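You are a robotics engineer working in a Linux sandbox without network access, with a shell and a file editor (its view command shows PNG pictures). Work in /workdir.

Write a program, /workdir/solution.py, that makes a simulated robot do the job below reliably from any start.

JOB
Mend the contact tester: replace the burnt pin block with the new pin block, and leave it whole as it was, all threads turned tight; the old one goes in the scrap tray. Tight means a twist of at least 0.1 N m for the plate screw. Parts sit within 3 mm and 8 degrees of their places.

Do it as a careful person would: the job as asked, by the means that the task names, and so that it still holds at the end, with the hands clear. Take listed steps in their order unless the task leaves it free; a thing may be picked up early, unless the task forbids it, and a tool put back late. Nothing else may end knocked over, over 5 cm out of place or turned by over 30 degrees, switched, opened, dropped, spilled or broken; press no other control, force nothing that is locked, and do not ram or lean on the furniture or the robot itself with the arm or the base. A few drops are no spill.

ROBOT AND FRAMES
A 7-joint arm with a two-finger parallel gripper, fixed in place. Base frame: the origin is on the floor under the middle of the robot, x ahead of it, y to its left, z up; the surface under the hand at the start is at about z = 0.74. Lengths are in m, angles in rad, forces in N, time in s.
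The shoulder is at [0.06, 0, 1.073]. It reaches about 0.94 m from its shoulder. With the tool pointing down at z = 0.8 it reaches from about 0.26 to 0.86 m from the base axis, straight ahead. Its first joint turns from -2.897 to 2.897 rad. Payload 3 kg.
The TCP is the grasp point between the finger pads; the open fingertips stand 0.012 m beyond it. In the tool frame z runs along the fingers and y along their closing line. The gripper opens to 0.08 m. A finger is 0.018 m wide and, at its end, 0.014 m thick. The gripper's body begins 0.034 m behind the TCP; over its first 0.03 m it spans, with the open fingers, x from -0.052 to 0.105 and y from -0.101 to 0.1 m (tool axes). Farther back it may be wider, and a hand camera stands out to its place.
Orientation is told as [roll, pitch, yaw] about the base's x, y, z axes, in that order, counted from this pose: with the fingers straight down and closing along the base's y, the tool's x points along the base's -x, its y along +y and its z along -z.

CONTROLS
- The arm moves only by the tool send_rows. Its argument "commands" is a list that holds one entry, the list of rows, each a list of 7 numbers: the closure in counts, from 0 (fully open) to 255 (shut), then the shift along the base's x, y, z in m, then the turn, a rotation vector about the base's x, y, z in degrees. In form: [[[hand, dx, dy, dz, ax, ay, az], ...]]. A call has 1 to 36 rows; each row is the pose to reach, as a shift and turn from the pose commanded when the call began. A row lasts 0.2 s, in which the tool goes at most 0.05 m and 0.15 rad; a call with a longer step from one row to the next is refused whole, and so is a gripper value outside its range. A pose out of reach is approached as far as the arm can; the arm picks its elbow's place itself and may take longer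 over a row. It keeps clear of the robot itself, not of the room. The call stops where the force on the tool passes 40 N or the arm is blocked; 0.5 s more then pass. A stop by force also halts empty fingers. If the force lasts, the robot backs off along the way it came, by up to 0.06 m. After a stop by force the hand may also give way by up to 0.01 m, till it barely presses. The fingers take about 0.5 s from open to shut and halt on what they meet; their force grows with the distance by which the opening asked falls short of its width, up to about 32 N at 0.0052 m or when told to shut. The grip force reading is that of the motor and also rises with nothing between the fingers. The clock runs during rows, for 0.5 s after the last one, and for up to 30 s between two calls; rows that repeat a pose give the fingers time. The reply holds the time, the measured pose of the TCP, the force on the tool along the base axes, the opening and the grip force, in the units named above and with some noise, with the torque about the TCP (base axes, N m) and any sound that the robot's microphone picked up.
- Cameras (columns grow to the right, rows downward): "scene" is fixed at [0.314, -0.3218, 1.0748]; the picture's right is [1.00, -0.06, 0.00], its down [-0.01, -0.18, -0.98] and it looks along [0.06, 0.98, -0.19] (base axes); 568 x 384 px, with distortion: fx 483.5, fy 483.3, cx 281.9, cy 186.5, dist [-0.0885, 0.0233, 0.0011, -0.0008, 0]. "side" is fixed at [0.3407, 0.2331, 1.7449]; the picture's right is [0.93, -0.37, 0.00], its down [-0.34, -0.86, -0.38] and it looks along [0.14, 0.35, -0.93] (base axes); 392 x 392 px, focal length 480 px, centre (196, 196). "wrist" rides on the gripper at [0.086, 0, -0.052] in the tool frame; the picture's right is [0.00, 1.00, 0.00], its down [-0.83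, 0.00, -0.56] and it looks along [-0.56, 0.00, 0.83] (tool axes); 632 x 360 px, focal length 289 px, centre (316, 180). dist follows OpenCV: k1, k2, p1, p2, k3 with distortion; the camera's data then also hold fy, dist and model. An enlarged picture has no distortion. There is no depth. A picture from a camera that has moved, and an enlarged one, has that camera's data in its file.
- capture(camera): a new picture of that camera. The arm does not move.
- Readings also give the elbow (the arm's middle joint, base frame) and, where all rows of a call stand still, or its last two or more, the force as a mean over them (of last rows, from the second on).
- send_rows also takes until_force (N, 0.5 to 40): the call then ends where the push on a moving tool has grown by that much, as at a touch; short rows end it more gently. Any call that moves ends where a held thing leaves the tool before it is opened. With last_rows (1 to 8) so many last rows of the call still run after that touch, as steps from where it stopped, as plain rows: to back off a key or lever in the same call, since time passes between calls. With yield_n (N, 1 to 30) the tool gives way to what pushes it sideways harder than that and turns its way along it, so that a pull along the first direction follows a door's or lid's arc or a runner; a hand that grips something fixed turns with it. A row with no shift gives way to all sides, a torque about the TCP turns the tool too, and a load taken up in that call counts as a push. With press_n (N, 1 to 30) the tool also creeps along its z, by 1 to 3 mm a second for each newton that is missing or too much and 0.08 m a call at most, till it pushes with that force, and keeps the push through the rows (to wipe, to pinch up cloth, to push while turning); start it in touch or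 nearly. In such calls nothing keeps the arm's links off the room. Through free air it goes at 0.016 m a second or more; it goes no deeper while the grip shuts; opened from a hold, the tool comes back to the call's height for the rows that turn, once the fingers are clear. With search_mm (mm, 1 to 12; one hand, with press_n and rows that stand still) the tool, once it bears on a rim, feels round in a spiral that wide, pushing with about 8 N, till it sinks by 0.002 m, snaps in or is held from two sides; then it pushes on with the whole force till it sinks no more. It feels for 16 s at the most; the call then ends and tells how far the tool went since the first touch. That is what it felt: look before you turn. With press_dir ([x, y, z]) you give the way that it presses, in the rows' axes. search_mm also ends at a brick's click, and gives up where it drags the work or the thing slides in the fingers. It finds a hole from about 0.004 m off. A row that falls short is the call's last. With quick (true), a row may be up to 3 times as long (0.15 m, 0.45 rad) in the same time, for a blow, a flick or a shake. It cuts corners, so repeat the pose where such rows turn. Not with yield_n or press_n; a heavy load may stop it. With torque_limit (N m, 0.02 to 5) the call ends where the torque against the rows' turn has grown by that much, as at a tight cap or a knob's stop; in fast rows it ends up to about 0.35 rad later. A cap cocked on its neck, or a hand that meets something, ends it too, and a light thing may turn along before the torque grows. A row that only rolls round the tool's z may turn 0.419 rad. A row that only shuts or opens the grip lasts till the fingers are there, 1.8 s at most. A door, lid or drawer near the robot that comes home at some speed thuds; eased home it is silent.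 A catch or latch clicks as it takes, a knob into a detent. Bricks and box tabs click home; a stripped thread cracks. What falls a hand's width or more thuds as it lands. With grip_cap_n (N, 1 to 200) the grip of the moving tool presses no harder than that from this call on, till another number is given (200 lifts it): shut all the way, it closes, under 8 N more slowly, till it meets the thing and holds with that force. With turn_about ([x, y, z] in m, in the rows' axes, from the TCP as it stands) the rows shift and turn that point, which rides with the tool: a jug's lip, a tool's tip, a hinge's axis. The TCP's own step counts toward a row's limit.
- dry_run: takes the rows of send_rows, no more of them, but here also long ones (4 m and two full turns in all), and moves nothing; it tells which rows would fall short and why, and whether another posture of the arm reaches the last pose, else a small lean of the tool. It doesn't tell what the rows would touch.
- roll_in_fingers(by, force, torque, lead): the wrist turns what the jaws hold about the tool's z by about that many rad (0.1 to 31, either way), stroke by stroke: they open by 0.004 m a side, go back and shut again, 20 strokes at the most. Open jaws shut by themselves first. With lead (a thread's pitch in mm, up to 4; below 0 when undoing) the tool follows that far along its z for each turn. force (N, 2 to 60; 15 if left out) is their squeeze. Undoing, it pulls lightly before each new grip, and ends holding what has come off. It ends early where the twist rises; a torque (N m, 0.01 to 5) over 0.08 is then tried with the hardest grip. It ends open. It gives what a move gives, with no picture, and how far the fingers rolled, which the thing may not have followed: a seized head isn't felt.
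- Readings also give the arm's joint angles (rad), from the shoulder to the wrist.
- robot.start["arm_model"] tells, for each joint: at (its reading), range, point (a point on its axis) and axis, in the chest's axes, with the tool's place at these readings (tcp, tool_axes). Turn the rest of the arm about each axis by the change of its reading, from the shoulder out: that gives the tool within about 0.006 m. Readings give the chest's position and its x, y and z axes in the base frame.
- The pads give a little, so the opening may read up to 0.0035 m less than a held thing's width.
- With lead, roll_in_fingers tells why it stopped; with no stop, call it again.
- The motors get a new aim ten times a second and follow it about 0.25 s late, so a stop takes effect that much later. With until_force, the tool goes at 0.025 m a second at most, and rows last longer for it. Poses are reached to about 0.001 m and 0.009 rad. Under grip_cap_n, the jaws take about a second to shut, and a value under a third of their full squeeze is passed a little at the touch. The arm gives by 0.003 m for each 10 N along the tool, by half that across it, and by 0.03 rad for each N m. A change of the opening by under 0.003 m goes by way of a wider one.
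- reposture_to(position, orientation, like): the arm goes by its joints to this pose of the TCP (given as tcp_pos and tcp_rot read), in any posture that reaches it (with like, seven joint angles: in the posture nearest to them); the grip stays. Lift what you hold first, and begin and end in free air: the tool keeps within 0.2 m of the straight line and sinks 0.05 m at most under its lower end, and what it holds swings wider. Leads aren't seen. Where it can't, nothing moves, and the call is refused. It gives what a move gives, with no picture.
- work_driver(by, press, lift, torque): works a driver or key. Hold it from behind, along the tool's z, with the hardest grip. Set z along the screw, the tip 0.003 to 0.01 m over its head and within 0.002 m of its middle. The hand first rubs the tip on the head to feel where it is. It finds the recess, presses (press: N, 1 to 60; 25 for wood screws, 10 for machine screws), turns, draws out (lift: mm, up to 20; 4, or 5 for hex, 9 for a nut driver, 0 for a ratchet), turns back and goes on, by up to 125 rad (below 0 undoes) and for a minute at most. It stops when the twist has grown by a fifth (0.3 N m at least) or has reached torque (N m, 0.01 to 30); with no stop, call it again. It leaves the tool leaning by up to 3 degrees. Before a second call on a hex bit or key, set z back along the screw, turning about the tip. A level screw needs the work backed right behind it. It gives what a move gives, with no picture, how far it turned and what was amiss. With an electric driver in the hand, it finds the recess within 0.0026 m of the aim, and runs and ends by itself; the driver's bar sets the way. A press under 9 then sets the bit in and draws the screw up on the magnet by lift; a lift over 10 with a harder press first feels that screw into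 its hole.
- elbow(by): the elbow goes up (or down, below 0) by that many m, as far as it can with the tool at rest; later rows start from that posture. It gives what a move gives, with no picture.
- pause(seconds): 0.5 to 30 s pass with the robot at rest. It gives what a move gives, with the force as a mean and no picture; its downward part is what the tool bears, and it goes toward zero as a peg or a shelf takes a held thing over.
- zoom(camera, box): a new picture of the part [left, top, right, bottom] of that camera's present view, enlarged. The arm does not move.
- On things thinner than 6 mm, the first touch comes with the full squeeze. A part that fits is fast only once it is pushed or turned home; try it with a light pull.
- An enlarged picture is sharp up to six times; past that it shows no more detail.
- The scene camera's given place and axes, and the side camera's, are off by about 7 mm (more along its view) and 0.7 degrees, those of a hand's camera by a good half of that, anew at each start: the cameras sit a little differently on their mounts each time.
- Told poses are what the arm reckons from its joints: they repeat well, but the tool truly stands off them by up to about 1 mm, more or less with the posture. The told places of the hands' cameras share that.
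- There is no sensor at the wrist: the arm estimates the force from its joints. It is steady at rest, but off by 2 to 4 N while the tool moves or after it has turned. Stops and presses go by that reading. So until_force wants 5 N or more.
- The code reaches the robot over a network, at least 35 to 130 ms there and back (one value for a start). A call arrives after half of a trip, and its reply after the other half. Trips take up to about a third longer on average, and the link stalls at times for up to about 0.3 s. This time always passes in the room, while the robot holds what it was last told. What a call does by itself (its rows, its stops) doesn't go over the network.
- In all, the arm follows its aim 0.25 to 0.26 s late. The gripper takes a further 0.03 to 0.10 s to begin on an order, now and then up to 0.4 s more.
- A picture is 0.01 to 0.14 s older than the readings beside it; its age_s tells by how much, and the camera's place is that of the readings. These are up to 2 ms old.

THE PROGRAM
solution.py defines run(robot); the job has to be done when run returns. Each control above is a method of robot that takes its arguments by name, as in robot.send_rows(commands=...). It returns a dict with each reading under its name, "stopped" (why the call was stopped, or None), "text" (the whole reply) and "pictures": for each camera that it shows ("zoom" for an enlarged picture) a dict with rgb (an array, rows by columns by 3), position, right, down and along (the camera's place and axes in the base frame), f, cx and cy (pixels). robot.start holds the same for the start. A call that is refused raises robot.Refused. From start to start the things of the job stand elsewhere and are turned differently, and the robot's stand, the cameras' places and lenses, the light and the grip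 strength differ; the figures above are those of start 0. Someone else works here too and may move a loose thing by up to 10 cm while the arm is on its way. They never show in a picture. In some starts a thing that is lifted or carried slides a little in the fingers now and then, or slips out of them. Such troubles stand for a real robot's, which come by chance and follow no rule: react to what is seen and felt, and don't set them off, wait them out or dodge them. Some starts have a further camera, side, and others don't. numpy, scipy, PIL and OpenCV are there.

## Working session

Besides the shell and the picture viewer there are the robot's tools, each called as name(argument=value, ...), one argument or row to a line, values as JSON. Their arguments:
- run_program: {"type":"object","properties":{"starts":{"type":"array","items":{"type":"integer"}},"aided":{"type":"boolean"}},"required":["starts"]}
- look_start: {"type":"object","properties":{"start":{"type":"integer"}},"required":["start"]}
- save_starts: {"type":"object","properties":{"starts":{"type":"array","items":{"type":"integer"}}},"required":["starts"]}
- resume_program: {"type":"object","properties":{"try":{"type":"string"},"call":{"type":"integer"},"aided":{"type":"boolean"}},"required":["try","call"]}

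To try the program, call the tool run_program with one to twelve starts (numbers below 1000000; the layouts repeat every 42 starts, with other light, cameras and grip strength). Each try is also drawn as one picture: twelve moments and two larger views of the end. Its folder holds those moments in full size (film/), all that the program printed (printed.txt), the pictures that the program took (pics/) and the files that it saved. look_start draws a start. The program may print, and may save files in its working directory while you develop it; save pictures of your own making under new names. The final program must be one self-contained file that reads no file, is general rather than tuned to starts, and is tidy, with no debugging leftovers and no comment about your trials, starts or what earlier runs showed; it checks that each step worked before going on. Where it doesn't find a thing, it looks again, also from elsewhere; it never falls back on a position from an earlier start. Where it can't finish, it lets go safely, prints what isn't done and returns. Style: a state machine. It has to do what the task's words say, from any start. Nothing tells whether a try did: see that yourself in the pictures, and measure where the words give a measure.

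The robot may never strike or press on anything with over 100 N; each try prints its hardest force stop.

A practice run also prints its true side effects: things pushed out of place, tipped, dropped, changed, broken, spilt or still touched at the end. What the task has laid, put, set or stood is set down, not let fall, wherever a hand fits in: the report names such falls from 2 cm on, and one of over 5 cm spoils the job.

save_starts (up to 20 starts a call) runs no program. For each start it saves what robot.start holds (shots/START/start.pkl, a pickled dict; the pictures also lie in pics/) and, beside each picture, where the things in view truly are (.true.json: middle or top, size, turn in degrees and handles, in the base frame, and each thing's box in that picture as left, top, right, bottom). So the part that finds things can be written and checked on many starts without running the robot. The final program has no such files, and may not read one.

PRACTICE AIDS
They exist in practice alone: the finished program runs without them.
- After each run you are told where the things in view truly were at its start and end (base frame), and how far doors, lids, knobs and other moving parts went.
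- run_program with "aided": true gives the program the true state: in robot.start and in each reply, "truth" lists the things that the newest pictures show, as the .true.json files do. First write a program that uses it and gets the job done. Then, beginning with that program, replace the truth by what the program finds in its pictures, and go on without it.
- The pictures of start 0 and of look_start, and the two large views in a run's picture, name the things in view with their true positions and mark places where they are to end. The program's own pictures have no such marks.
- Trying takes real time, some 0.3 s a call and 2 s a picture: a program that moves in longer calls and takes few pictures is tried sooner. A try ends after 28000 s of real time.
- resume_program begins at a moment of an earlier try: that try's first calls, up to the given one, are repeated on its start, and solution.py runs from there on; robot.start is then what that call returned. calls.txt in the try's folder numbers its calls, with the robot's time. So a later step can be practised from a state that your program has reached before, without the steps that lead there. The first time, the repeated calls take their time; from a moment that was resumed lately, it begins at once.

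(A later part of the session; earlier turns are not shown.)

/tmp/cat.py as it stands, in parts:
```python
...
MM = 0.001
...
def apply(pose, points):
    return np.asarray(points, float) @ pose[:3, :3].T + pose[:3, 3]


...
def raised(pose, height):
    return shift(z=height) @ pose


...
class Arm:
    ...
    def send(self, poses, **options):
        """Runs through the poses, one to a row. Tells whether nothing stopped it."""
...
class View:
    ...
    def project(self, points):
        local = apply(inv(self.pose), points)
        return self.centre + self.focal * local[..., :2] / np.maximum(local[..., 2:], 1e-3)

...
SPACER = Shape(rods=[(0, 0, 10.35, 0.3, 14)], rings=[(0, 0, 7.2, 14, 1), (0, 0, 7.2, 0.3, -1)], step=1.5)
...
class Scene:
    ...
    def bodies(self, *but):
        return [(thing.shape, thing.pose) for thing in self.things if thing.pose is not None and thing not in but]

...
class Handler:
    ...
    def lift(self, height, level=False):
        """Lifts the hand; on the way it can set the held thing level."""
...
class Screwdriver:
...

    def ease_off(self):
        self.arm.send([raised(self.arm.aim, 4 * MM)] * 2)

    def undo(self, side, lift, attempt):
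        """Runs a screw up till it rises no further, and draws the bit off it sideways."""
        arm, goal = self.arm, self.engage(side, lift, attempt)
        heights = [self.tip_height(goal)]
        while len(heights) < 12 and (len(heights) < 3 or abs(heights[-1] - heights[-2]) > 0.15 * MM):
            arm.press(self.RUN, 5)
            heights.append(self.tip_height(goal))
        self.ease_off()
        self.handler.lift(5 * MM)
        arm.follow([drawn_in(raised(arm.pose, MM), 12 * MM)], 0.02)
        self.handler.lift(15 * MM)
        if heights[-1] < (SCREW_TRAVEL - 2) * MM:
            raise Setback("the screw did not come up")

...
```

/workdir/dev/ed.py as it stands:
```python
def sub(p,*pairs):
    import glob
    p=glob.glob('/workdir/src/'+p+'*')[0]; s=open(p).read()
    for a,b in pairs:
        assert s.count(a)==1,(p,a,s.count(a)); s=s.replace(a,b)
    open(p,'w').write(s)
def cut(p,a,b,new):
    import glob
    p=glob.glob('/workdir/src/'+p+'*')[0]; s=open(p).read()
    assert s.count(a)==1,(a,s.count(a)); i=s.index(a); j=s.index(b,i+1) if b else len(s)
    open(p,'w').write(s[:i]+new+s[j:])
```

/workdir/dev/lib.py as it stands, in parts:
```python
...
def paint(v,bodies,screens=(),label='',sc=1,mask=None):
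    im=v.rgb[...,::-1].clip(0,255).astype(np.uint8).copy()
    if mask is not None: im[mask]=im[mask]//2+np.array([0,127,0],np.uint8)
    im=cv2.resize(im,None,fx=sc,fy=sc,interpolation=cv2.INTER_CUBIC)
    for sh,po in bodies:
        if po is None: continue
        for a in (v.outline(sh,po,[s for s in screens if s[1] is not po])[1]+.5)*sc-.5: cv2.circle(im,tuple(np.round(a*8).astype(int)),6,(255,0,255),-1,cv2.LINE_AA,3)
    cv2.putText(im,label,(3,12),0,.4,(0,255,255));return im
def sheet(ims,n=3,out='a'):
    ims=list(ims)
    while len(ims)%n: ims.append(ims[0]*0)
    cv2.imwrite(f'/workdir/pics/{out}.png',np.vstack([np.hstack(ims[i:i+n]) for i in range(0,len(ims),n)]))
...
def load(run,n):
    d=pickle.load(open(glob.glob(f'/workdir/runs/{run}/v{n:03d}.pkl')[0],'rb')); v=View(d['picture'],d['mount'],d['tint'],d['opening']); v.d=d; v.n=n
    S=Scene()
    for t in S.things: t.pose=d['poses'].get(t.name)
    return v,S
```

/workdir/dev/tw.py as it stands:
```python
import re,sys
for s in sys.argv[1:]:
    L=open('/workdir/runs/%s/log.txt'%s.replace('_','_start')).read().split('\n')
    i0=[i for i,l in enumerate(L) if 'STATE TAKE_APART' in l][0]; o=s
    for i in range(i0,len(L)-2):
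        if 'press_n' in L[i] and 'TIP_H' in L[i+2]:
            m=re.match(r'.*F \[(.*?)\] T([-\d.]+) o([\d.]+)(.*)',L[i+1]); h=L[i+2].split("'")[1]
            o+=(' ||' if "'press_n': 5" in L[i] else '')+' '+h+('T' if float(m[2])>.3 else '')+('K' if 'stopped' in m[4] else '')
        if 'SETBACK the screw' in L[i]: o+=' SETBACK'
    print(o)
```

run_program(
  starts=[96,1047,1073,1045,1119,1088,1079,1120,1130,1021,1086,1131],
)

```text
start 96: the program ran to its end; ended at 1256 s after 585 calls; force stops 4, the hardest at 40 N; side effects: none; picture: runs/045_start96/film.png
truly, at the start (base frame, m): new pin block middle [0.345, 0.488, 0.758], turned -96.0 degrees; keeper plate middle [0.585, 0.507, 0.8], turned -45.0 degrees; brass spacer middle [0.534, 0.558, 0.811], turned -45.0 degrees; nest plate middle [0.585, 0.507, 0.831], turned -45.0 degrees; plate screw middle [0.534, 0.558, 0.822], turned -45.0 degrees; plate screw middle [0.636, 0.456, 0.822], turned -45.0 degrees; burnt pin block middle [0.601, 0.491, 0.798], turned -45.0 degrees; scrap tray top [0.684, 0.323, 0.744], turned -49.0 degrees
truly, at the end (base frame, m): new pin block middle [0.602, 0.491, 0.798], turned -45.0 degrees; keeper plate middle [0.584, 0.508, 0.8], turned -45.0 degrees; brass spacer middle [0.534, 0.559, 0.811], turned -45.0 degrees; nest plate middle [0.585, 0.506, 0.83], turned -45.0 degrees; plate screw middle [0.534, 0.558, 0.822], turned -39.0 degrees; plate screw middle [0.636, 0.456, 0.822], turned -168.0 degrees; burnt pin block middle [0.684, 0.323, 0.762], turned -139.0 degrees; scrap tray top [0.684, 0.323, 0.744], turned -49.0 degrees; electric cross screwdriver middle [0.777, 0.412, 0.899], turned -37.0 degrees; way bar (green end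 pushed in: it drives in; red: o middle [0.774, 0.408, 0.848], slid to 0.005 (shut -0.005, open 0.005); scrap tray middle [0.684, 0.323, 0.752], turned -49.0 degrees; electric cross screwdriver shaft middle [0.777, 0.413, 0.795], turned to -1002.5 degrees (shut 0.0, open 360.0); cross screwdriver middle [0.838, 0.353, 0.841], turned -45.0 degrees; screw stand middle [0.468, 0.666, 0.749], turned -45.0 degrees
truly, parts that move: way bar (green end pushed in: it drives in; red: o slides from -5 (shut) to 5 (open) mm: 5 at the start, -5 to 5 on the way, 5 at the end; electric cross screwdriver shaft turns from 0 (shut) to 360 (open) degrees: 0 at the start, -1002.6 to 10155 on the way, -1002.5 at the end
Trying to fit the new pin block, the keeper plate, the spacers and the nest plate: the new pin block is no longer in the fingers.
Trying to fit the new pin block, the keeper plate, the spacers and the nest plate: the nest plate is no longer in the fingers.
Trying to tighten the plate screws: something holds the hand down.
Trying to tighten the plate screws: the screw did not go down.
Trying to tighten the plate screws: something holds the hand down.
Trying to tighten the plate screws: the screw did not go down.
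The contact tester is mended.
sim 1256 real 1354 cpu 119 pics 161

start 1047: the program ran to its end; ended at 1126 s after 516 calls; force stops 0; side effects: none; picture: runs/045_start1047/film.png
truly, at the start (base frame, m): new pin block middle [0.5, 0.549, 0.758], turned 113.0 degrees; keeper plate middle [0.585, 0.578, 0.8], turned -45.0 degrees; brass spacer middle [0.534, 0.629, 0.811], turned -45.0 degrees; nest plate middle [0.585, 0.578, 0.831], turned -45.0 degrees; plate screw middle [0.534, 0.629, 0.822], turned -45.0 degrees; plate screw middle [0.636, 0.527, 0.822], turned -45.0 degrees; burnt pin block middle [0.601, 0.561, 0.798], turned -45.0 degrees; scrap tray top [0.674, 0.435, 0.744], turned -134.0 degrees
truly, at the end (base frame, m): new pin block middle [0.601, 0.561, 0.798], turned 135.0 degrees; keeper plate middle [0.585, 0.577, 0.8], turned -45.0 degrees; brass spacer middle [0.534, 0.629, 0.811], turned -14.0 degrees; brass spacer middle [0.635, 0.527, 0.811], turned -50.0 degrees; nest plate middle [0.585, 0.578, 0.83], turned -45.0 degrees; plate screw middle [0.534, 0.629, 0.822], turned 138.0 degrees; plate screw middle [0.636, 0.527, 0.822], turned -77.0 degrees; burnt pin block middle [0.675, 0.434, 0.762], turned 167.0 degrees; scrap tray top [0.674, 0.435, 0.744], turned -133.0 degrees; electric cross screwdriver middle [0.781, 0.484, 0.899], turned -44.0 degrees; way bar (green end pushed in: it drives in; red: o middle [0.776, 0.48, 0.849], slid to 0.005 (shut -0.005, open 0.005); scrap tray middle [0.674, 0.435, 0.752], turned -133.0 degrees; electric cross screwdriver shaft middle [0.778, 0.484, 0.795], turned to 2126.3 degrees (shut 0.0, open 360.0); cross screwdriver middle [0.838, 0.423, 0.841], turned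 -45.0 degrees; screw stand middle [0.468, 0.737, 0.749], turned -45.0 degrees
truly, parts that move: way bar (green end pushed in: it drives in; red: o slides from -5 (shut) to 5 (open) mm: 5 at the start, -5 to 5 on the way, 5 at the end; electric cross screwdriver shaft turns from 0 (shut) to 360 (open) degrees: 0 at the start, 0 to 8717.2 on the way, 2126.3 at the end
Trying to fit the new pin block, the keeper plate, the spacers and the nest plate: the fingers met something on their way to the keeper plate.
Trying to fit the new pin block, the keeper plate, the spacers and the nest plate: the first spacer is no longer in the fingers.
Trying to fit the new pin block, the keeper plate, the spacers and the nest plate: the second spacer does not go down to its place.
The contact tester is mended.
sim 1126 real 1221 cpu 67 pics 107

start 1073: the program ran to its end; ended at 838 s after 391 calls; force stops 2, the hardest at 40 N; side effects: none; picture: runs/045_start1073/film.png
truly, at the start (base frame, m): new pin block middle [0.271, 0.543, 0.758], turned -105.0 degrees; keeper plate middle [0.443, 0.578, 0.8], turned -45.0 degrees; brass spacer middle [0.392, 0.629, 0.811], turned -45.0 degrees; nest plate middle [0.443, 0.578, 0.831], turned -45.0 degrees; plate screw middle [0.392, 0.629, 0.822], turned -45.0 degrees; plate screw middle [0.494, 0.527, 0.822], turned -45.0 degrees; burnt pin block middle [0.46, 0.561, 0.798], turned -45.0 degrees; scrap tray top [0.359, 0.492, 0.744], turned 148.0 degrees; electric cross screwdriver middle [0.635, 0.483, 0.899], turned -45.0 degrees; scrap tray middle [0.359, 0.492, 0.752], turned 148.0 degrees; way bar (green end pushed in: it drives in; red: o middle [0.632, 0.48, 0.848], slid to 0.005 (shut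 -0.005, open 0.005); cross screwdriver middle [0.697, 0.423, 0.841], turned -45.0 degrees; electric cross screwdriver shaft middle [0.636, 0.484, 0.795], turned to 0.0 degrees (shut 0.0, open 360.0)
truly, at the end (base frame, m): new pin block middle [0.459, 0.561, 0.798], turned -44.0 degrees; keeper plate middle [0.443, 0.578, 0.8], turned -45.0 degrees; brass spacer middle [0.392, 0.629, 0.811], turned -45.0 degrees; nest plate middle [0.443, 0.578, 0.83], turned -45.0 degrees; plate screw middle [0.392, 0.629, 0.822], turned -20.0 degrees; plate screw middle [0.494, 0.527, 0.822], turned 73.0 degrees; burnt pin block middle [0.359, 0.493, 0.762], turned -93.0 degrees; scrap tray top [0.359, 0.492, 0.744], turned 148.0 degrees; scrap tray middle [0.359, 0.492, 0.752], turned 148.0 degrees; electric cross screwdriver middle [0.637, 0.487, 0.899], turned -44.0 degrees; way bar (green end pushed in: it drives in; red: o middle [0.633, 0.482, 0.849], slid to 0.005 (shut -0.005, open 0.005); electric cross screwdriver shaft middle [0.636, 0.485, 0.795], turned to 3958.0 degrees (shut 0.0, open 360.0); cross screwdriver middle [0.697, 0.423, 0.841], turned -45.0 degrees; screw stand middle [0.326, 0.737, 0.749], turned -45.0 degrees
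truly, parts that move: way bar (green end pushed in: it drives in; red: o slides from -5 (shut) to 5 (open) mm: 5 at the start, -5 to 5 on the way, 5 at the end; electric cross screwdriver shaft turns from 0 (shut) to 360 (open) degrees: 0 at the start, 0 to 10152.3 on the way, 3958 at the end
Trying to take off the nest plate, the spacers and the keeper plate: the keeper plate is no longer in the fingers.
Trying to fit the new pin block, the keeper plate, the spacers and the nest plate: the keeper plate is no longer in the fingers.
The contact tester is mended.
sim 838 real 907 cpu 62 pics 94

start 1045: the program ran to its end; ended at 846 s after 399 calls; force stops 0; side effects: none; picture: runs/045_start1045/film.png
truly, at the start (base frame, m): new pin block middle [0.346, 0.375, 0.758], turned -100.0 degrees; keeper plate middle [0.514, 0.436, 0.8], turned -45.0 degrees; brass spacer middle [0.463, 0.487, 0.811], turned -45.0 degrees; nest plate middle [0.514, 0.436, 0.831], turned -45.0 degrees; plate screw middle [0.463, 0.487, 0.822], turned -45.0 degrees; burnt pin block middle [0.531, 0.42, 0.798], turned -45.0 degrees; scrap tray top [0.613, 0.252, 0.744], turned -49.0 degrees; screw stand middle [0.397, 0.595, 0.749], turned -45.0 degrees
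truly, at the end (base frame, m): new pin block middle [0.531, 0.42, 0.798], turned -45.0 degrees; keeper plate middle [0.514, 0.437, 0.8], turned -45.0 degrees; brass spacer middle [0.463, 0.487, 0.811], turned -51.0 degrees; nest plate middle [0.514, 0.436, 0.83], turned -45.0 degrees; plate screw middle [0.463, 0.487, 0.822], turned -88.0 degrees; plate screw middle [0.565, 0.385, 0.822], turned -71.0 degrees; burnt pin block middle [0.614, 0.253, 0.762], turned -139.0 degrees; scrap tray top [0.613, 0.252, 0.744], turned -49.0 degrees; electric cross screwdriver middle [0.703, 0.342, 0.899], turned -52.0 degrees; way bar (green end pushed in: it drives in; red: o middle [0.701, 0.339, 0.848], slid to 0.005 (shut -0.005, open 0.005); scrap tray middle [0.613, 0.252, 0.752], turned -49.0 degrees; leaflet middle [0.586, 0.611, 0.873], turned -48.0 degrees; electric cross screwdriver shaft middle [0.706, 0.343, 0.795], turned to 2905.8 degrees (shut 0.0, open 360.0); cross screwdriver middle [0.768, 0.282, 0.841], turned -45.0 degrees; screw stand middle [0.397, 0.595, 0.749], turned -45.0 degrees
truly, parts that move: way bar (green end pushed in: it drives in; red: o slides from -5 (shut) to 5 (open) mm: 5 at the start, -5 to 5 on the way, 5 at the end; electric cross screwdriver shaft turns from 0 (shut) to 360 (open) degrees: 0 at the start, 0 to 9109.5 on the way, 2905.8 at the end
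Trying to fit the new pin block, the keeper plate, the spacers and the nest plate: the second spacer is no longer in the fingers.
The contact tester is mended.
sim 846 real 907 cpu 67 pics 100

start 1119: the program ran to its end; ended at 832 s after 382 calls; force stops 2, the hardest at 40 N; side effects: none; picture: runs/045_start1119/film.png
truly, at the start (base frame, m): new pin block middle [0.236, 0.721, 0.758], turned 91.0 degrees; keeper plate middle [0.478, 0.543, 0.8], turned -45.0 degrees; brass spacer middle [0.428, 0.593, 0.811], turned -45.0 degrees; nest plate middle [0.478, 0.543, 0.831], turned -45.0 degrees; scrap tray top [0.578, 0.359, 0.744], turned -49.0 degrees
truly, at the end (base frame, m): new pin block middle [0.495, 0.527, 0.798], turned 135.0 degrees; keeper plate middle [0.479, 0.542, 0.8], turned -45.0 degrees; brass spacer middle [0.428, 0.594, 0.811], turned -45.0 degrees; nest plate middle [0.478, 0.543, 0.83], turned -45.0 degrees; plate screw middle [0.428, 0.593, 0.822], turned -151.0 degrees; plate screw middle [0.529, 0.492, 0.822], turned 116.0 degrees; burnt pin block middle [0.578, 0.358, 0.762], turned -139.0 degrees; scrap tray top [0.578, 0.359, 0.744], turned -49.0 degrees; electric cross screwdriver middle [0.673, 0.449, 0.899], turned -45.0 degrees; way bar (green end pushed in: it drives in; red: o middle [0.669, 0.446, 0.849], slid to 0.005 (shut -0.005, open 0.005); scrap tray middle [0.578, 0.359, 0.752], turned -49.0 degrees; electric cross screwdriver shaft middle [0.672, 0.449, 0.795], turned to 3335.6 degrees (shut 0.0, open 360.0); cross screwdriver middle [0.732, 0.388, 0.841], turned -45.0 degrees; screw stand middle [0.362, 0.702, 0.749], turned -45.0 degrees
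truly, parts that move: way bar (green end pushed in: it drives in; red: o slides from -5 (shut) to 5 (open) mm: 5 at the start, -5 to 5 on the way, 5 at the end; electric cross screwdriver shaft turns from 0 (shut) to 360 (open) degrees: 0 at the start, 0 to 8937.1 on the way, 3335.6 at the end
Trying to fit the new pin block, the keeper plate, the spacers and the nest plate: the fingers met something on their way to the keeper plate.
The contact tester is mended.
sim 831 real 872 cpu 56 pics 90

start 1088: the program ran to its end; ended at 1113 s after 490 calls; force stops 2, the hardest at 40 N; side effects: none; picture: runs/045_start1088/film.png
truly, at the start (base frame, m): new pin block middle [0.944, 0.075, 0.758], turned 93.0 degrees; keeper plate middle [0.822, 0.145, 0.8], turned -90.0 degrees; brass spacer middle [0.822, 0.217, 0.811], turned -90.0 degrees; nest plate middle [0.822, 0.145, 0.831], turned -90.0 degrees; burnt pin block middle [0.822, 0.121, 0.798], turned -90.0 degrees; scrap tray top [0.762, -0.055, 0.744], turned -94.0 degrees
truly, at the end (base frame, m): new pin block middle [0.822, 0.121, 0.798], turned 90.0 degrees; keeper plate middle [0.822, 0.144, 0.8], turned -90.0 degrees; brass spacer middle [0.822, 0.217, 0.811], turned -90.0 degrees; nest plate middle [0.823, 0.145, 0.83], turned -90.0 degrees; plate screw middle [0.822, 0.217, 0.822], turned -15.0 degrees; plate screw middle [0.822, 0.073, 0.822], turned 135.0 degrees; burnt pin block middle [0.763, -0.055, 0.762], turned 176.0 degrees; scrap tray top [0.762, -0.055, 0.744], turned -94.0 degrees; electric cross screwdriver middle [0.891, -0.058, 0.899], turned -89.0 degrees; way bar (green end pushed in: it drives in; red: o middle [0.886, -0.058, 0.848], slid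 to 0.005 (shut -0.005, open 0.005); scrap tray middle [0.762, -0.055, 0.752], turned -94.0 degrees; cross screwdriver middle [0.892, -0.144, 0.841], turned -90.0 degrees; screw stand middle [0.852, 0.34, 0.749], turned -90.0 degrees
truly, parts that move: way bar (green end pushed in: it drives in; red: o slides from -5 (shut) to 5 (open) mm: 5 at the start, -5 to 5 on the way, 5 at the end; electric cross screwdriver shaft turns from 0 (shut) to 360 (open) degrees: 0 at the start, 0 to 8494.9 on the way, 1575.8 at the end
Trying to fit the new pin block, the keeper plate, the spacers and the nest plate: there is no way to handle the new pin block as it is.
Trying to fit the new pin block, the keeper plate, the spacers and the nest plate: there is no way to handle the new pin block as it is.
The contact tester is mended.
sim 1113 real 1350 cpu 167 pics 105

start 1079: the program ran to its end; ended at 757 s after 342 calls; force stops 0; side effects: none; picture: runs/045_start1079/film.png
truly, at the start (base frame, m): new pin block middle [0.377, 0.559, 0.758], turned -128.0 degrees; keeper plate middle [0.514, 0.507, 0.8], turned -45.0 degrees; brass spacer middle [0.463, 0.558, 0.811], turned -45.0 degrees; nest plate middle [0.514, 0.507, 0.831], turned -45.0 degrees; plate screw middle [0.463, 0.558, 0.822], turned -45.0 degrees; plate screw middle [0.565, 0.456, 0.822], turned -45.0 degrees; burnt pin block middle [0.531, 0.49, 0.798], turned -45.0 degrees; scrap tray top [0.613, 0.323, 0.744], turned -49.0 degrees; electric cross screwdriver middle [0.706, 0.413, 0.899], turned -45.0 degrees; way bar (green end pushed in: it drives in; red: o middle [0.703, 0.409, 0.848], slid to 0.005 (shut -0.005, open 0.005); scrap tray middle [0.613, 0.323, 0.752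], turned -49.0 degrees; cross screwdriver middle [0.768, 0.352, 0.841], turned -45.0 degrees; electric cross screwdriver shaft middle [0.707, 0.413, 0.795], turned to 0.0 degrees (shut 0.0, open 360.0)
truly, at the end (base frame, m): new pin block middle [0.531, 0.49, 0.798], turned 135.0 degrees; keeper plate middle [0.514, 0.508, 0.8], turned -45.0 degrees; brass spacer middle [0.463, 0.558, 0.811], turned -45.0 degrees; nest plate middle [0.514, 0.507, 0.83], turned -45.0 degrees; plate screw middle [0.463, 0.558, 0.822], turned -45.0 degrees; plate screw middle [0.565, 0.456, 0.822], turned 13.0 degrees; burnt pin block middle [0.615, 0.324, 0.762], turned -138.0 degrees; scrap tray top [0.613, 0.323, 0.744], turned -49.0 degrees; electric cross screwdriver middle [0.706, 0.412, 0.899], turned -51.0 degrees; way bar (green end pushed in: it drives in; red: o middle [0.702, 0.409, 0.848], slid to 0.005 (shut -0.005, open 0.005); scrap tray middle [0.613, 0.323, 0.752], turned -49.0 degrees; electric cross screwdriver shaft middle [0.707, 0.413, 0.795], turned to 2123.1 degrees (shut 0.0, open 360.0); cross screwdriver middle [0.768, 0.352, 0.841], turned -45.0 degrees; screw stand middle [0.397, 0.666, 0.749], turned -45.0 degrees
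truly, parts that move: way bar (green end pushed in: it drives in; red: o slides from -5 (shut) to 5 (open) mm: 5 at the start, -5 to 5 on the way, 5 at the end; electric cross screwdriver shaft turns from 0 (shut) to 360 (open) degrees: 0 at the start, 0 to 8607.3 on the way, 2123.1 at the end
The contact tester is mended.
sim 757 real 865 cpu 43 pics 79

start 1120: the program ran to its end; ended at 776 s after 363 calls; force stops 6, the hardest at 40 N; side effects: none; picture: runs/045_start1120/film.png
truly, at the start (base frame, m): new pin block middle [0.525, 0.005, 0.758], turned 178.0 degrees; keeper plate middle [0.722, -0.005, 0.8], turned -90.0 degrees; brass spacer middle [0.722, 0.067, 0.811], turned -90.0 degrees; nest plate middle [0.722, -0.005, 0.831], turned -90.0 degrees; plate screw middle [0.722, 0.067, 0.822], turned -90.0 degrees; plate screw middle [0.722, -0.077, 0.822], turned -90.0 degrees; burnt pin block middle [0.722, -0.028, 0.798], turned -90.0 degrees; scrap tray top [0.615, 0.012, 0.744], turned 103.0 degrees; scrap tray middle [0.615, 0.012, 0.752], turned 103.0 degrees
truly, at the end (base frame, m): new pin block middle [0.722, -0.028, 0.798], turned -90.0 degrees; keeper plate middle [0.723, -0.005, 0.8], turned -90.0 degrees; brass spacer middle [0.723, 0.067, 0.811], turned -91.0 degrees; nest plate middle [0.722, -0.005, 0.83], turned -90.0 degrees; plate screw middle [0.722, 0.067, 0.822], turned -20.0 degrees; plate screw middle [0.722, -0.077, 0.822], turned 175.0 degrees; burnt pin block middle [0.616, 0.012, 0.762], turned -167.0 degrees; scrap tray top [0.615, 0.012, 0.744], turned 103.0 degrees; scrap tray middle [0.615, 0.012, 0.752], turned 103.0 degrees; electric cross screwdriver middle [0.791, -0.207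, 0.899], turned -98.0 degrees; way bar (green end pushed in: it drives in; red: o middle [0.786, -0.207, 0.848], slid to 0.005 (shut -0.005, open 0.005); electric cross screwdriver shaft middle [0.792, -0.207, 0.795], turned to 3845.4 degrees (shut 0.0, open 360.0); cross screwdriver middle [0.792, -0.294, 0.841], turned -90.0 degrees; screw stand middle [0.752, 0.19, 0.749], turned -90.0 degrees
truly, parts that move: way bar (green end pushed in: it drives in; red: o slides from -5 (shut) to 5 (open) mm: 5 at the start, -5 to 5 on the way, 5 at the end; electric cross screwdriver shaft turns from 0 (shut) to 360 (open) degrees: 0 at the start, 0 to 9609.5 on the way, 3845.4 at the end
Trying to tighten the plate screws: something holds the hand down.
The contact tester is mended.
sim 776 real 867 cpu 47 pics 86

start 1130: the program ran to its end; ended at 1131 s after 503 calls; force stops 1, the hardest at 40 N; side effects: none; picture: runs/045_start1130/film.png
truly, at the start (base frame, m): new pin block middle [0.944, 0.076, 0.758], turned 93.0 degrees; keeper plate middle [0.822, 0.145, 0.8], turned -90.0 degrees; brass spacer middle [0.822, 0.217, 0.811], turned -90.0 degrees; nest plate middle [0.822, 0.145, 0.831], turned -90.0 degrees; plate screw middle [0.822, 0.217, 0.822], turned -90.0 degrees; burnt pin block middle [0.822, 0.122, 0.798], turned -90.0 degrees; scrap tray top [0.762, -0.055, 0.744], turned -94.0 degrees
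truly, at the end (base frame, m): new pin block middle [0.822, 0.122, 0.798], turned 90.0 degrees; keeper plate middle [0.822, 0.144, 0.8], turned -90.0 degrees; brass spacer middle [0.822, 0.217, 0.811], turned -91.0 degrees; nest plate middle [0.823, 0.145, 0.83], turned -90.0 degrees; plate screw middle [0.822, 0.217, 0.822], turned 23.0 degrees; plate screw middle [0.822, 0.073, 0.822], turned -158.0 degrees; burnt pin block middle [0.763, -0.055, 0.762], turned 175.0 degrees; scrap tray top [0.762, -0.055, 0.744], turned -94.0 degrees; electric cross screwdriver middle [0.89, -0.056, 0.899], turned -89.0 degrees; way bar (green end pushed in: it drives in; red: o middle [0.886, -0.057, 0.848], slid to 0.005 (shut -0.005, open 0.005); scrap tray middle [0.762, -0.055, 0.752], turned -94.0 degrees; electric cross screwdriver shaft middle [0.892, -0.057, 0.795], turned to 3316.4 degrees (shut 0.0, open 360.0); cross screwdriver middle [0.892, -0.144, 0.841], turned -90.0 degrees; screw stand middle [0.852, 0.34, 0.749], turned -90.0 degrees
truly, parts that move: way bar (green end pushed in: it drives in; red: o slides from -5 (shut) to 5 (open) mm: 5 at the start, -5 to 5 on the way, 5 at the end; electric cross screwdriver shaft turns from 0 (shut) to 360 (open) degrees: 0 at the start, -0.1 to 9779.5 on the way, 3316.4 at the end
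Trying to fit the new pin block, the keeper plate, the spacers and the nest plate: there is no way to handle the new pin block as it is.
Trying to fit the new pin block, the keeper plate, the spacers and the nest plate: there is no way to handle the new pin block as it is.
The contact tester is mended.
sim 1131 real 1306 cpu 130 pics 101

start 1021: the program ran to its end; ended at 749 s after 354 calls; force stops 0; side effects: none; picture: runs/045_start1021/film.png
truly, at the start (base frame, m): new pin block middle [0.337, 0.462, 0.758], turned -148.0 degrees; keeper plate middle [0.514, 0.507, 0.8], turned -45.0 degrees; brass spacer middle [0.463, 0.558, 0.811], turned -45.0 degrees; nest plate middle [0.514, 0.507, 0.831], turned -45.0 degrees; plate screw middle [0.565, 0.456, 0.822], turned -45.0 degrees; burnt pin block middle [0.531, 0.49, 0.798], turned -45.0 degrees; scrap tray top [0.613, 0.323, 0.744], turned -49.0 degrees
truly, at the end (base frame, m): new pin block middle [0.531, 0.49, 0.798], turned -45.0 degrees; keeper plate middle [0.514, 0.506, 0.8], turned -45.0 degrees; brass spacer middle [0.463, 0.558, 0.811], turned -45.0 degrees; nest plate middle [0.514, 0.508, 0.83], turned -45.0 degrees; plate screw middle [0.463, 0.558, 0.822], turned 14.0 degrees; plate screw middle [0.565, 0.456, 0.822], turned 116.0 degrees; burnt pin block middle [0.614, 0.324, 0.762], turned -140.0 degrees; scrap tray top [0.613, 0.323, 0.744], turned -49.0 degrees; electric cross screwdriver middle [0.705, 0.412, 0.899], turned -52.0 degrees; way bar (green end pushed in: it drives in; red: o middle [0.702, 0.409, 0.848], slid to 0.005 (shut -0.005, open 0.005); scrap tray middle [0.613, 0.323, 0.752], turned -49.0 degrees; cross screwdriver middle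 [0.768, 0.352, 0.841], turned -45.0 degrees; screw stand middle [0.397, 0.666, 0.749], turned -45.0 degrees
truly, parts that move: way bar (green end pushed in: it drives in; red: o slides from -5 (shut) to 5 (open) mm: 5 at the start, -5 to 5 on the way, 5 at the end; electric cross screwdriver shaft turns from 0 (shut) to 360 (open) degrees: 0 at the start, 0 to 9112.5 on the way, 2992.8 at the end
The contact tester is mended.
sim 749 real 863 cpu 41 pics 80

start 1086: the program ran to its end; ended at 791 s after 366 calls; force stops 2, the hardest at 40 N; side effects: none; picture: runs/045_start1086/film.png
truly, at the start (base frame, m): new pin block middle [0.409, 0.505, 0.758], turned -108.0 degrees; keeper plate middle [0.514, 0.507, 0.8], turned -45.0 degrees; brass spacer middle [0.463, 0.558, 0.811], turned -45.0 degrees; nest plate middle [0.514, 0.507, 0.831], turned -45.0 degrees; plate screw middle [0.463, 0.558, 0.822], turned -45.0 degrees; burnt pin block middle [0.53, 0.491, 0.798], turned -45.0 degrees; scrap tray top [0.613, 0.323, 0.744], turned -49.0 degrees
truly, at the end (base frame, m): new pin block middle [0.531, 0.49, 0.798], turned -45.0 degrees; keeper plate middle [0.514, 0.507, 0.8], turned -45.0 degrees; brass spacer middle [0.463, 0.558, 0.811], turned -46.0 degrees; nest plate middle [0.514, 0.507, 0.83], turned -45.0 degrees; plate screw middle [0.463, 0.558, 0.822], turned 135.0 degrees; plate screw middle [0.565, 0.456, 0.822], turned 144.0 degrees; burnt pin block middle [0.613, 0.324, 0.762], turned -139.0 degrees; scrap tray top [0.613, 0.323, 0.744], turned -49.0 degrees; electric cross screwdriver middle [0.704, 0.412, 0.899], turned -52.0 degrees; way bar (green end pushed in: it drives in; red: o middle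 [0.701, 0.41, 0.848], slid to 0.005 (shut -0.005, open 0.005); scrap tray middle [0.613, 0.323, 0.752], turned -49.0 degrees; electric cross screwdriver shaft middle [0.706, 0.414, 0.795], turned to 3792.2 degrees (shut 0.0, open 360.0); cross screwdriver middle [0.768, 0.353, 0.841], turned -45.0 degrees; screw stand middle [0.397, 0.666, 0.749], turned -45.0 degrees
truly, parts that move: way bar (green end pushed in: it drives in; red: o slides from -5 (shut) to 5 (open) mm: 5 at the start, -5 to 5 on the way, 5 at the end; electric cross screwdriver shaft turns from 0 (shut) to 360 (open) degrees: 0 at the start, 0 to 10410.1 on the way, 3792.2 at the end
The contact tester is mended.
sim 791 real 864 cpu 54 pics 86

start 1131: the program ran to its end; ended at 848 s after 400 calls; force stops 0; side effects: none; picture: runs/045_start1131/film.png
truly, at the start (base frame, m): new pin block middle [0.5, 0.549, 0.758], turned 113.0 degrees; keeper plate middle [0.585, 0.578, 0.8], turned -45.0 degrees; brass spacer middle [0.534, 0.629, 0.811], turned -45.0 degrees; nest plate middle [0.585, 0.578, 0.831], turned -45.0 degrees; plate screw middle [0.534, 0.629, 0.822], turned -45.0 degrees; burnt pin block middle [0.601, 0.561, 0.798], turned -45.0 degrees; scrap tray top [0.674, 0.435, 0.744], turned -133.0 degrees
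truly, at the end (base frame, m): new pin block middle [0.602, 0.562, 0.798], turned 135.0 degrees; keeper plate middle [0.585, 0.578, 0.8], turned -45.0 degrees; brass spacer middle [0.534, 0.629, 0.811], turned -46.0 degrees; brass spacer middle [0.636, 0.527, 0.811], turned -42.0 degrees; nest plate middle [0.585, 0.577, 0.83], turned -45.0 degrees; plate screw middle [0.534, 0.629, 0.822], turned -130.0 degrees; plate screw middle [0.635, 0.527, 0.822], turned 139.0 degrees; burnt pin block middle [0.675, 0.435, 0.762], turned 167.0 degrees; scrap tray top [0.674, 0.435, 0.744], turned -133.0 degrees; electric cross screwdriver middle [0.778, 0.488, 0.899], turned -44.0 degrees; way bar (green end pushed in: it drives in; red: o middle [0.774, 0.483, 0.849], slid to 0.005 (shut -0.005, open 0.005); scrap tray middle [0.674, 0.435, 0.752], turned -133.0 degrees; cross screwdriver middle [0.838, 0.423, 0.841], turned -45.0 degrees; screw stand middle [0.468, 0.737, 0.749], turned -45.0 degrees
truly, parts that move: way bar (green end pushed in: it drives in; red: o slides from -5 (shut) to 5 (open) mm: 5 at the start, -5 to 5 on the way, 5 at the end; electric cross screwdriver shaft turns from 0 (shut) to 360 (open) degrees: 0 at the start, 0 to 8701.6 on the way, 1498.9 at the end
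The contact tester is mended.
sim 847 real 948 cpu 48 pics 87
```

```bash
cd /workdir; cp -r src /tmp/src_045; python dev/tw.py 045_96 045_1120; ./L 045_96 'SETBACK|STATE|HOLD elec|SCREW_HEAD' | tail -32 | cut -c1-110
```

```text
045_96 || 6.58 5.38 2.78 -0.13 -1.53T -3.03 || 5.58 3.78 0.58 -2.12 -2.52 -4.52 || 2.47 1.35 2.54K SETBACK || 6.28 0.68 0.68K 0.77 || 3.78 3.57 3.58 SETBACK || 1.63 1.42 1.22K 1.21K
045_1120 || 7.37 5.78 3.58 1.28 0.37K 0.57K || 6.60 4.60 2.11 0.40K -0.40T || 5.54 0.13 0.23K 0.44
 729.5 SETBACK the nest plate is no longer in the fingers
 801.0 PUT_TOGETHER => STATE CHECK_SCREWS cpu12.5
 806.5 SCREW_HEAD [-0.7 -0.5 6. ]
 810.9 SCREW_HEAD False
 810.9 CHECK_SCREWS => STATE FETCH_SCREW
 946.4 FETCH_SCREW => STATE CHECK_SCREWS cpu24.2
 953.8 SCREW_HEAD [-0.7 -0.5 6. ]
 958.2 SCREW_HEAD False
 958.2 CHECK_SCREWS => STATE FETCH_SCREW
1031.1 FETCH_SCREW => STATE CHECK_SCREWS cpu9.5
1037.1 SCREW_HEAD [-0.7 0.3 6. ]
1039.2 SCREW_HEAD [-1. 0.5 6. ]
1041.8 SCREW_HEAD [-0.6 0. 6.3]
1044.1 SCREW_HEAD [-1.1 0. 6.5]
1044.1 CHECK_SCREWS => STATE TIGHTEN_SCREWS
1071.0 HOLD electric driver [ 1.6 -0.1 -1.8] [-0.2 -0.6 0. ] origin [-0.4 0.4 -1.2]
1089.3 TIGHTEN_SCREWS => STATE TIGHTEN_SCREWS cpu1.8
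1092.0 HOLD electric driver [-0.4 -0.1 -2.5] [ 0. -0.4 -0. ] origin [-1.8 -0.2 -2. ]
1109.5 SETBACK something holds the hand down
1114.3 HOLD electric driver [-1.6 0. -6.7] [-0.1 0. 0. ] origin [-1.5 0.4 -6.8]
1127.5 SETBACK the screw did not go down
1128.7 HOLD electric driver [ 0.3 -0. 0.6] [ 0. 0.8 -0. ] origin [ 2.6 -0.2 -0.1]
1140.8 SETBACK something holds the hand down
1145.6 HOLD electric driver [0.1 0. 0.2] [0.1 0.7 0. ] origin [ 2.3 -0.1 -0.5]
1158.9 SETBACK the screw did not go down
1160.1 HOLD electric driver [ 0. 0. -0.] [-0. 0. 0.] origin [ 0.1 0. -0. ]
1174.1 TIGHTEN_SCREWS => STATE RETURN_DRIVER
1179.0 HOLD electric driver [0.1 0. 0.2] [-0.2 0.7 0. ] origin [ 2.4 0.6 -0.5]
1244.4 RETURN_DRIVER => STATE INSPECT cpu3.4
1247.5 SCREW_HEAD [-0.6 0. 0.4]
1249.7 SCREW_HEAD [-1.1 0. 0.4]
1256.0 INSPECT => STATE DONE cpu1.0
```

```bash
cd /workdir && for r in 1047 1119; do grep -B9 'SETBACK the fingers met' runs/045_start$r/log.txt | sed -E 's/ +/ /g; s/np.float64//g' | cut -c1-140; echo; done; ./L 045_1119 'keeper' | cut -c1-110;  grep -B14 'SETBACK the second spacer does not' runs/045_start1047/log.txt | sed -E 's/ +/ /g; s/np.float64//g' | cut -c1-120
```

```text
 517.8 [ -4.1 -169.4 72.7] y-179.9 l[ 0.1 -0.2] F [0.8 0.9 1.6] T0.07 o54.0 
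 517.8 PIC 56 f313 bias [ 0.5 -0.9 0.1]
 517.8 FIT 56 keeper plate 0.95 [ -0.2 -170. -1.1] y0.0 l[0. 0.]
 517.8 > [ -4.2 -170. 12.1] y-180.0 l[0. 0.] 24 {'until_force': 10} gap54
 523.2 [ -4.9 -169.4 19.4] y179.9 l[ 0.5 -0.1] F [-1.2 -0.4 1.4] T0.11 o54.0 stopped in row 22: the force on the tool changed by as much as 
 523.2 > [ -4.2 -170. 12.1] y-180.0 l[0. 0.] 8 {'until_force': 10} gap54
 524.9 [ -4.6 -169.2 19.5] y-180.0 l[ 0.1 -0. ] F [ 0.8 -0.5 1.3] T-0.05 o54.0 stopped in row 5: the force on the tool changed by as much as
 524.9 > [ -4.2 -170. 12.1] y-180.0 l[0. 0.] 8 {'until_force': 10} gap54
 526.8 [ -4.6 -169.2 19.5] y-179.8 l[0.1 0. ] F [ 0.1 0.3 -0.7] T0.01 o54.0 stopped in row 6: the force on the tool changed by as much as wa
 526.8 SETBACK the fingers met something on their way to the keeper plate

 458.9 [ -3.4 -170.2 73.6] y179.9 l[0. 0.1] F [-0.1 -0.6 -0.6] T0.14 o50.2 
 458.9 > [ -3.1 -170.3 73.8] y179.8 l[0. 0.] 2 gap54
 459.9 [ -3.5 -170.3 73.6] y179.9 l[0. 0.1] F [-0.1 0. -0.2] T0.19 o54.2 
 459.9 PIC 52 f315 bias [ 1.7 -0.6 -0.4]
 459.9 FIT 52 keeper plate 0.87 [ 0.9 -169.9 0.6] y-0.2 l[0. 0.]
 459.9 > [ -3.1 -169.8 13.8] y179.8 l[0. 0.] 24 {'until_force': 10} gap54
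 465.1 [ -2.9 -169.6 20.6] y180.0 l[-0. 0.1] F [-1.1 -0.3 1.6] T-0.18 o54.2 stopped in row 22: the force on the tool changed by as much as w
 465.1 > [ -3.1 -169.8 13.8] y179.8 l[0. 0.] 7 {'until_force': 10} gap54
 466.4 [ -2.6 -169.6 20.5] y179.5 l[-0.1 0.1] F [ 0.6 -0.1 -1. ] T0.02 o54.2 stopped in row 4: the force on the tool changed by as much as w
 466.4 SETBACK the fingers met something on their way to the keeper plate

 349.3 FIT 42 keeper plate 0.96 [ 0.5 -0.1 56. ] y-0.0 l[0. 0.]
 364.1 FIT 43 keeper plate 0.89 [ -0.6 -170. 60.6] y-0.0 l[-0. 0.7]
 364.1 HOLD keeper plate [-0.7 -0.1 0.2] [ 0. -0.6 -0.1] origin [-0.9 -0.2 0.2]
 371.9 LOWER ('keeper plate', '[ -0.1 -169.7 -0.1] y-0.0 l[0.1 0.5]')
 377.9 FIT 44 keeper plate 0.85 [ 1. -170.3 0.6] y-0.2 l[0. 0.]
 459.9 FIT 52 keeper plate 0.87 [ 0.9 -169.9 0.6] y-0.2 l[0. 0.]
 466.4 SETBACK the fingers met something on their way to the keeper plate
 467.9 FIT 53 keeper plate 0.13 [ 2.4 -164. 0.6] y4.3 l[0. 0.]
 509.7 FIT 60 keeper plate 0.92 [ 71.3 -202.4 0.9] y1.6 l[-0.2 0.1]
 524.9 FIT 61 keeper plate 0.90 [ -1.1 0.5 115.3] y-0.2 l[0.4 0. ]
 524.9 HOLD keeper plate [-0.6 -0.1 0.9] [ 0.1 -0.1 0.1] origin [-0.6 -0.1 0.9]
 545.5 LOWER ('keeper plate', '[ 0.7 -0.4 55.8] y0.3 l[-0.3 0. ]')
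 551.5 FIT 62 keeper plate 0.90 [ 1.1 -0.5 56. ] y0.4 l[0. 0.]
 857.6 > [-69. -1.4 78.9] y135.0 l[-1.1 -1.1] 20 {'until_force': 8} gap13
 860.2 [-69. -1.5 93.9] y135.0 l[-1.1 -0.8] F [0.2 0.4 0.8] T-0.01 o19.8 stopped in row 10: the force on the tool change
 860.2 > [-69.7 -2.2 80.7] y135.0 l[-1.1 -1.1] 34 {'until_force': 15} gap13
 867.6 [-72.4 -0.1 82. ] y134.7 l[-0.9 -1.2] F [ 4.7 9.6 -0.2] T0.10 o19.8 
 867.6 > [-69. -1.4 78.9] y135.0 l[-1.1 -1.1] 7 {'until_force': 8} gap13
 869.3 [-72.5 -0.1 82.2] y135.0 l[-1.1 -1.4] F [ 3.1 3.8 -0.1] T-0.03 o19.8 stopped in row 6: the force on the tool chan
 869.3 > [-68.7 -2.4 80.6] y135.0 l[-1.1 -1.1] 5 {'until_force': 15} gap13
 870.9 [-72.4 -0.2 82.3] y135.2 l[-0.8 -1.1] F [ 5.3 14.9 -1.3] T0.08 o19.8 
 870.9 > [-69. -1.4 78.9] y135.0 l[-1.1 -1.1] 8 {'until_force': 8} gap13
 873.3 [-72.5 -0.3 82.8] y135.2 l[-1.5 -1. ] F [ 3.5 4.9 -1.5] T-0.09 o19.8 stopped in row 8: the force on the tool chan
 873.3 > [-72.5 -0.3 85.8] y135.2 l[-1.5 -1. ] 5 {'until_force': 14} gap13
 874.9 [-72.4 -0.3 84.1] y134.9 l[-1.7 -1.2] F [ 7.3 10.8 -6.9] T-0.01 o19.8 
 874.9 > [-72.5 -0.3 108.4] y135.2 l[-1.5 -1. ] 6 {'until_force': 14} gap13
 876.7 [-71.8 -1.8 111.4] y134.9 l[-1.5 -1. ] F [-0.3 0.6 -1.4] T-0.01 o19.8 
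 876.7 SETBACK the second spacer does not go down to its place
```

```bash
cd /workdir && for r in 96 1120; do grep -B4 'SETBACK something holds' runs/045_start$r/log.txt | sed -E 's/ +/ /g; s/np.float64//g; s/l\[[^]]*\]//' | cut -c1-130; echo; done; ./L 045_1047 'keeper plate' | sed -n 5,9p | cut -c1-100; ./L 045_1047 'second spacer' | tail -18 | cut -c1-110
```

```text
1106.5 > [-72.7 2.8 282.3] y105.0  5 {'until_force': 14} gap35
1108.1 [-72.9 2.2 279. ] y105.2  F [1.1 4. 0.4] T0.14 o41.9 
1108.1 > [-72.7 2.8 304.3] y105.0  7 {'until_force': 14} gap35
1109.5 [-71.7 2.6 279.6] y105.1  F [ 0.2 0.3 -0.8] T0.17 o41.9 stopped in row 4: the force on the tool changed by as much as was a
1109.5 SETBACK something holds the hand down
--
1138.7 > [-73.7 2.2 283. ] y105.9  2 gap35
1139.7 [-73.3 2.2 280.2] y105.9  F [-1.4 -2.2 13.2] T0.12 o41.9 
1139.7 > [-73.3 2.2 283.2] y105.9  5 {'until_force': 14} gap35
1140.8 [-73.6 2.4 280.1] y106.2  F [ 0. 0.2 -0.6] T0.08 o41.9 stopped in row 2: the force on the tool changed by as much as was as
1140.8 SETBACK something holds the hand down

 701.0 > [-73.9 2.4 290.9] y105.3  2 gap35
 702.1 [-73.8 2.2 286.5] y104.9  F [1.4 1.5 2.4] T0.12 o41.9 
 702.1 > [-73.8 2.2 289.5] y104.9  5 {'until_force': 14} gap35
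 702.7 [-73.4 2.2 287.4] y105.6  F [-1.3 -1.4 -0.2] T0.06 o41.9 stopped in row 1: the force on the tool passed its limit at 40 N (
 702.7 SETBACK something holds the hand down

 435.8 FIT 48 keeper plate 0.92 [ -0.1 -170. -1.1] y-0.0 l[0. 0.]
 517.8 FIT 56 keeper plate 0.95 [ -0.2 -170. -1.1] y0.0 l[0. 0.]
 526.8 SETBACK the fingers met something on their way to the keeper plate
 528.3 FIT 57 keeper plate 0.14 [ -4.7 -178.8 -1.1] y-10.0 l[0. 0.]
 569.5 FIT 64 keeper plate 0.96 [ -64.3 -128. -0.2] y-10.0 l[-0.4 0.1]
 391.4 LOWER ('second spacer', '[-180. -169.4 -0.4] y-0.3 l[-0.1 -0.1]')
 397.9 FIT 44 second spacer 0.88 [-180.5 -169.3 -1.4] y0.0 l[0. 0.]
 694.1 FIT 77 second spacer 0.88 [-180.3 -169.5 -1.4] y0.0 l[0. 0.]
 709.3 FIT 78 second spacer 0.69 [-73.3 2.4 122.2] y-0.1 l[-3.5 -3.3]
 709.3 HOLD second spacer [-3.2 -0.1 2.4] [-0. 4.8 0. ] origin [-2.1 -0.1 2.3]
 744.5 FIT 79 second spacer 0.64 [-76.2 2.9 95.3] y-0.1 l[4.2 4.4]
 744.5 HOLD second spacer [-0.8 -0. 0.9] [ 0. -4.4 -0. ] origin [-2. -0. 0.8]
 771.2 FIT 80 second spacer 0.63 [-74.6 0.6 94.8] y-0.1 l[0.6 0.8]
 771.2 HOLD second spacer [ 0.4 -0. -0.4] [ 0. -1.3 0. ] origin [ 0.1 -0. -0.5]
 792.5 FIT 81 second spacer 0.58 [-70.3 -1.5 95.4] y0.1 l[4.4 4.3]
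 792.5 HOLD second spacer [ 0.2 0. -0.1] [-0. -0.3 -0. ] origin [ 0.2 0. -0.2]
 850.1 FIT 82 second spacer 0.60 [-74.8 1.5 92.4] y0.0 l[0.2 0.2]
 850.1 HOLD second spacer [-0.2 -0. 0.1] [ 0. -0.5 0. ] origin [-0.3 -0. 0.1]
 876.7 SETBACK the second spacer does not go down to its place
 879.1 FIT 83 second spacer 0.78 [-68. 0. 128.] y44.8 l[-0.1 3.3]
 879.1 HOLD second spacer [ 4.5 0. -3.7] [ 0. -3.2 0. ] origin [ 3.6 0. -4. ]
 891.2 LOWER ('second spacer', '[-71.4 0.3 64.6] y45.1 l[ 0. -0.2]')
 897.6 FIT 84 second spacer 0.98 [-72. -0.2 64. ] y45.0 l[0. 0.]
```

```bash
cd /workdir/dev && cat > /tmp/e.py <<'E'
from ed import *
sub('80',
('''    def ease_off(self):
        self.arm.send([raised(self.arm.aim, 4 * MM)] * 2)
''','''    def ease_off(self, height):
        """Takes the push off the driver quickly; it may kick again before it stops."""
        for _ in range(3):
            if self.arm.send([raised(self.arm.aim, height)] * 2):
                return
'''),
('''        self.ease_off()
        self.handler.lift(5 * MM)
''','''        self.ease_off(4 * MM)
        self.handler.lift(5 * MM)
'''),
('''        self.ease_off()
        self.handler.lift(25 * MM)
''','''        self.ease_off(12 * MM)
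        self.handler.lift(18 * MM)
'''))
E
./P /tmp/e.py; cat > /tmp/t.py <<'E'
from lib import *
ims=[]
for n in (78,79,83):
    v,S=load('045_start1047',n); P=S.spacers[1].pose
    c=v.project(apply(P,(0,0,.007))).astype(int); 
    for b in ([],[(SPACER,P)]):
        im=paint(v,b,S.bodies(),'',2); im=cv2.copyMakeBorder(im,160,160,160,160,0); ims.append(im[2*c[1]:2*c[1]+320,2*c[0]:2*c[0]+320])
sheet(ims[0::2]+ims[1::2],3)
E
./P /tmp/t.py
```

```text
(no output)
```

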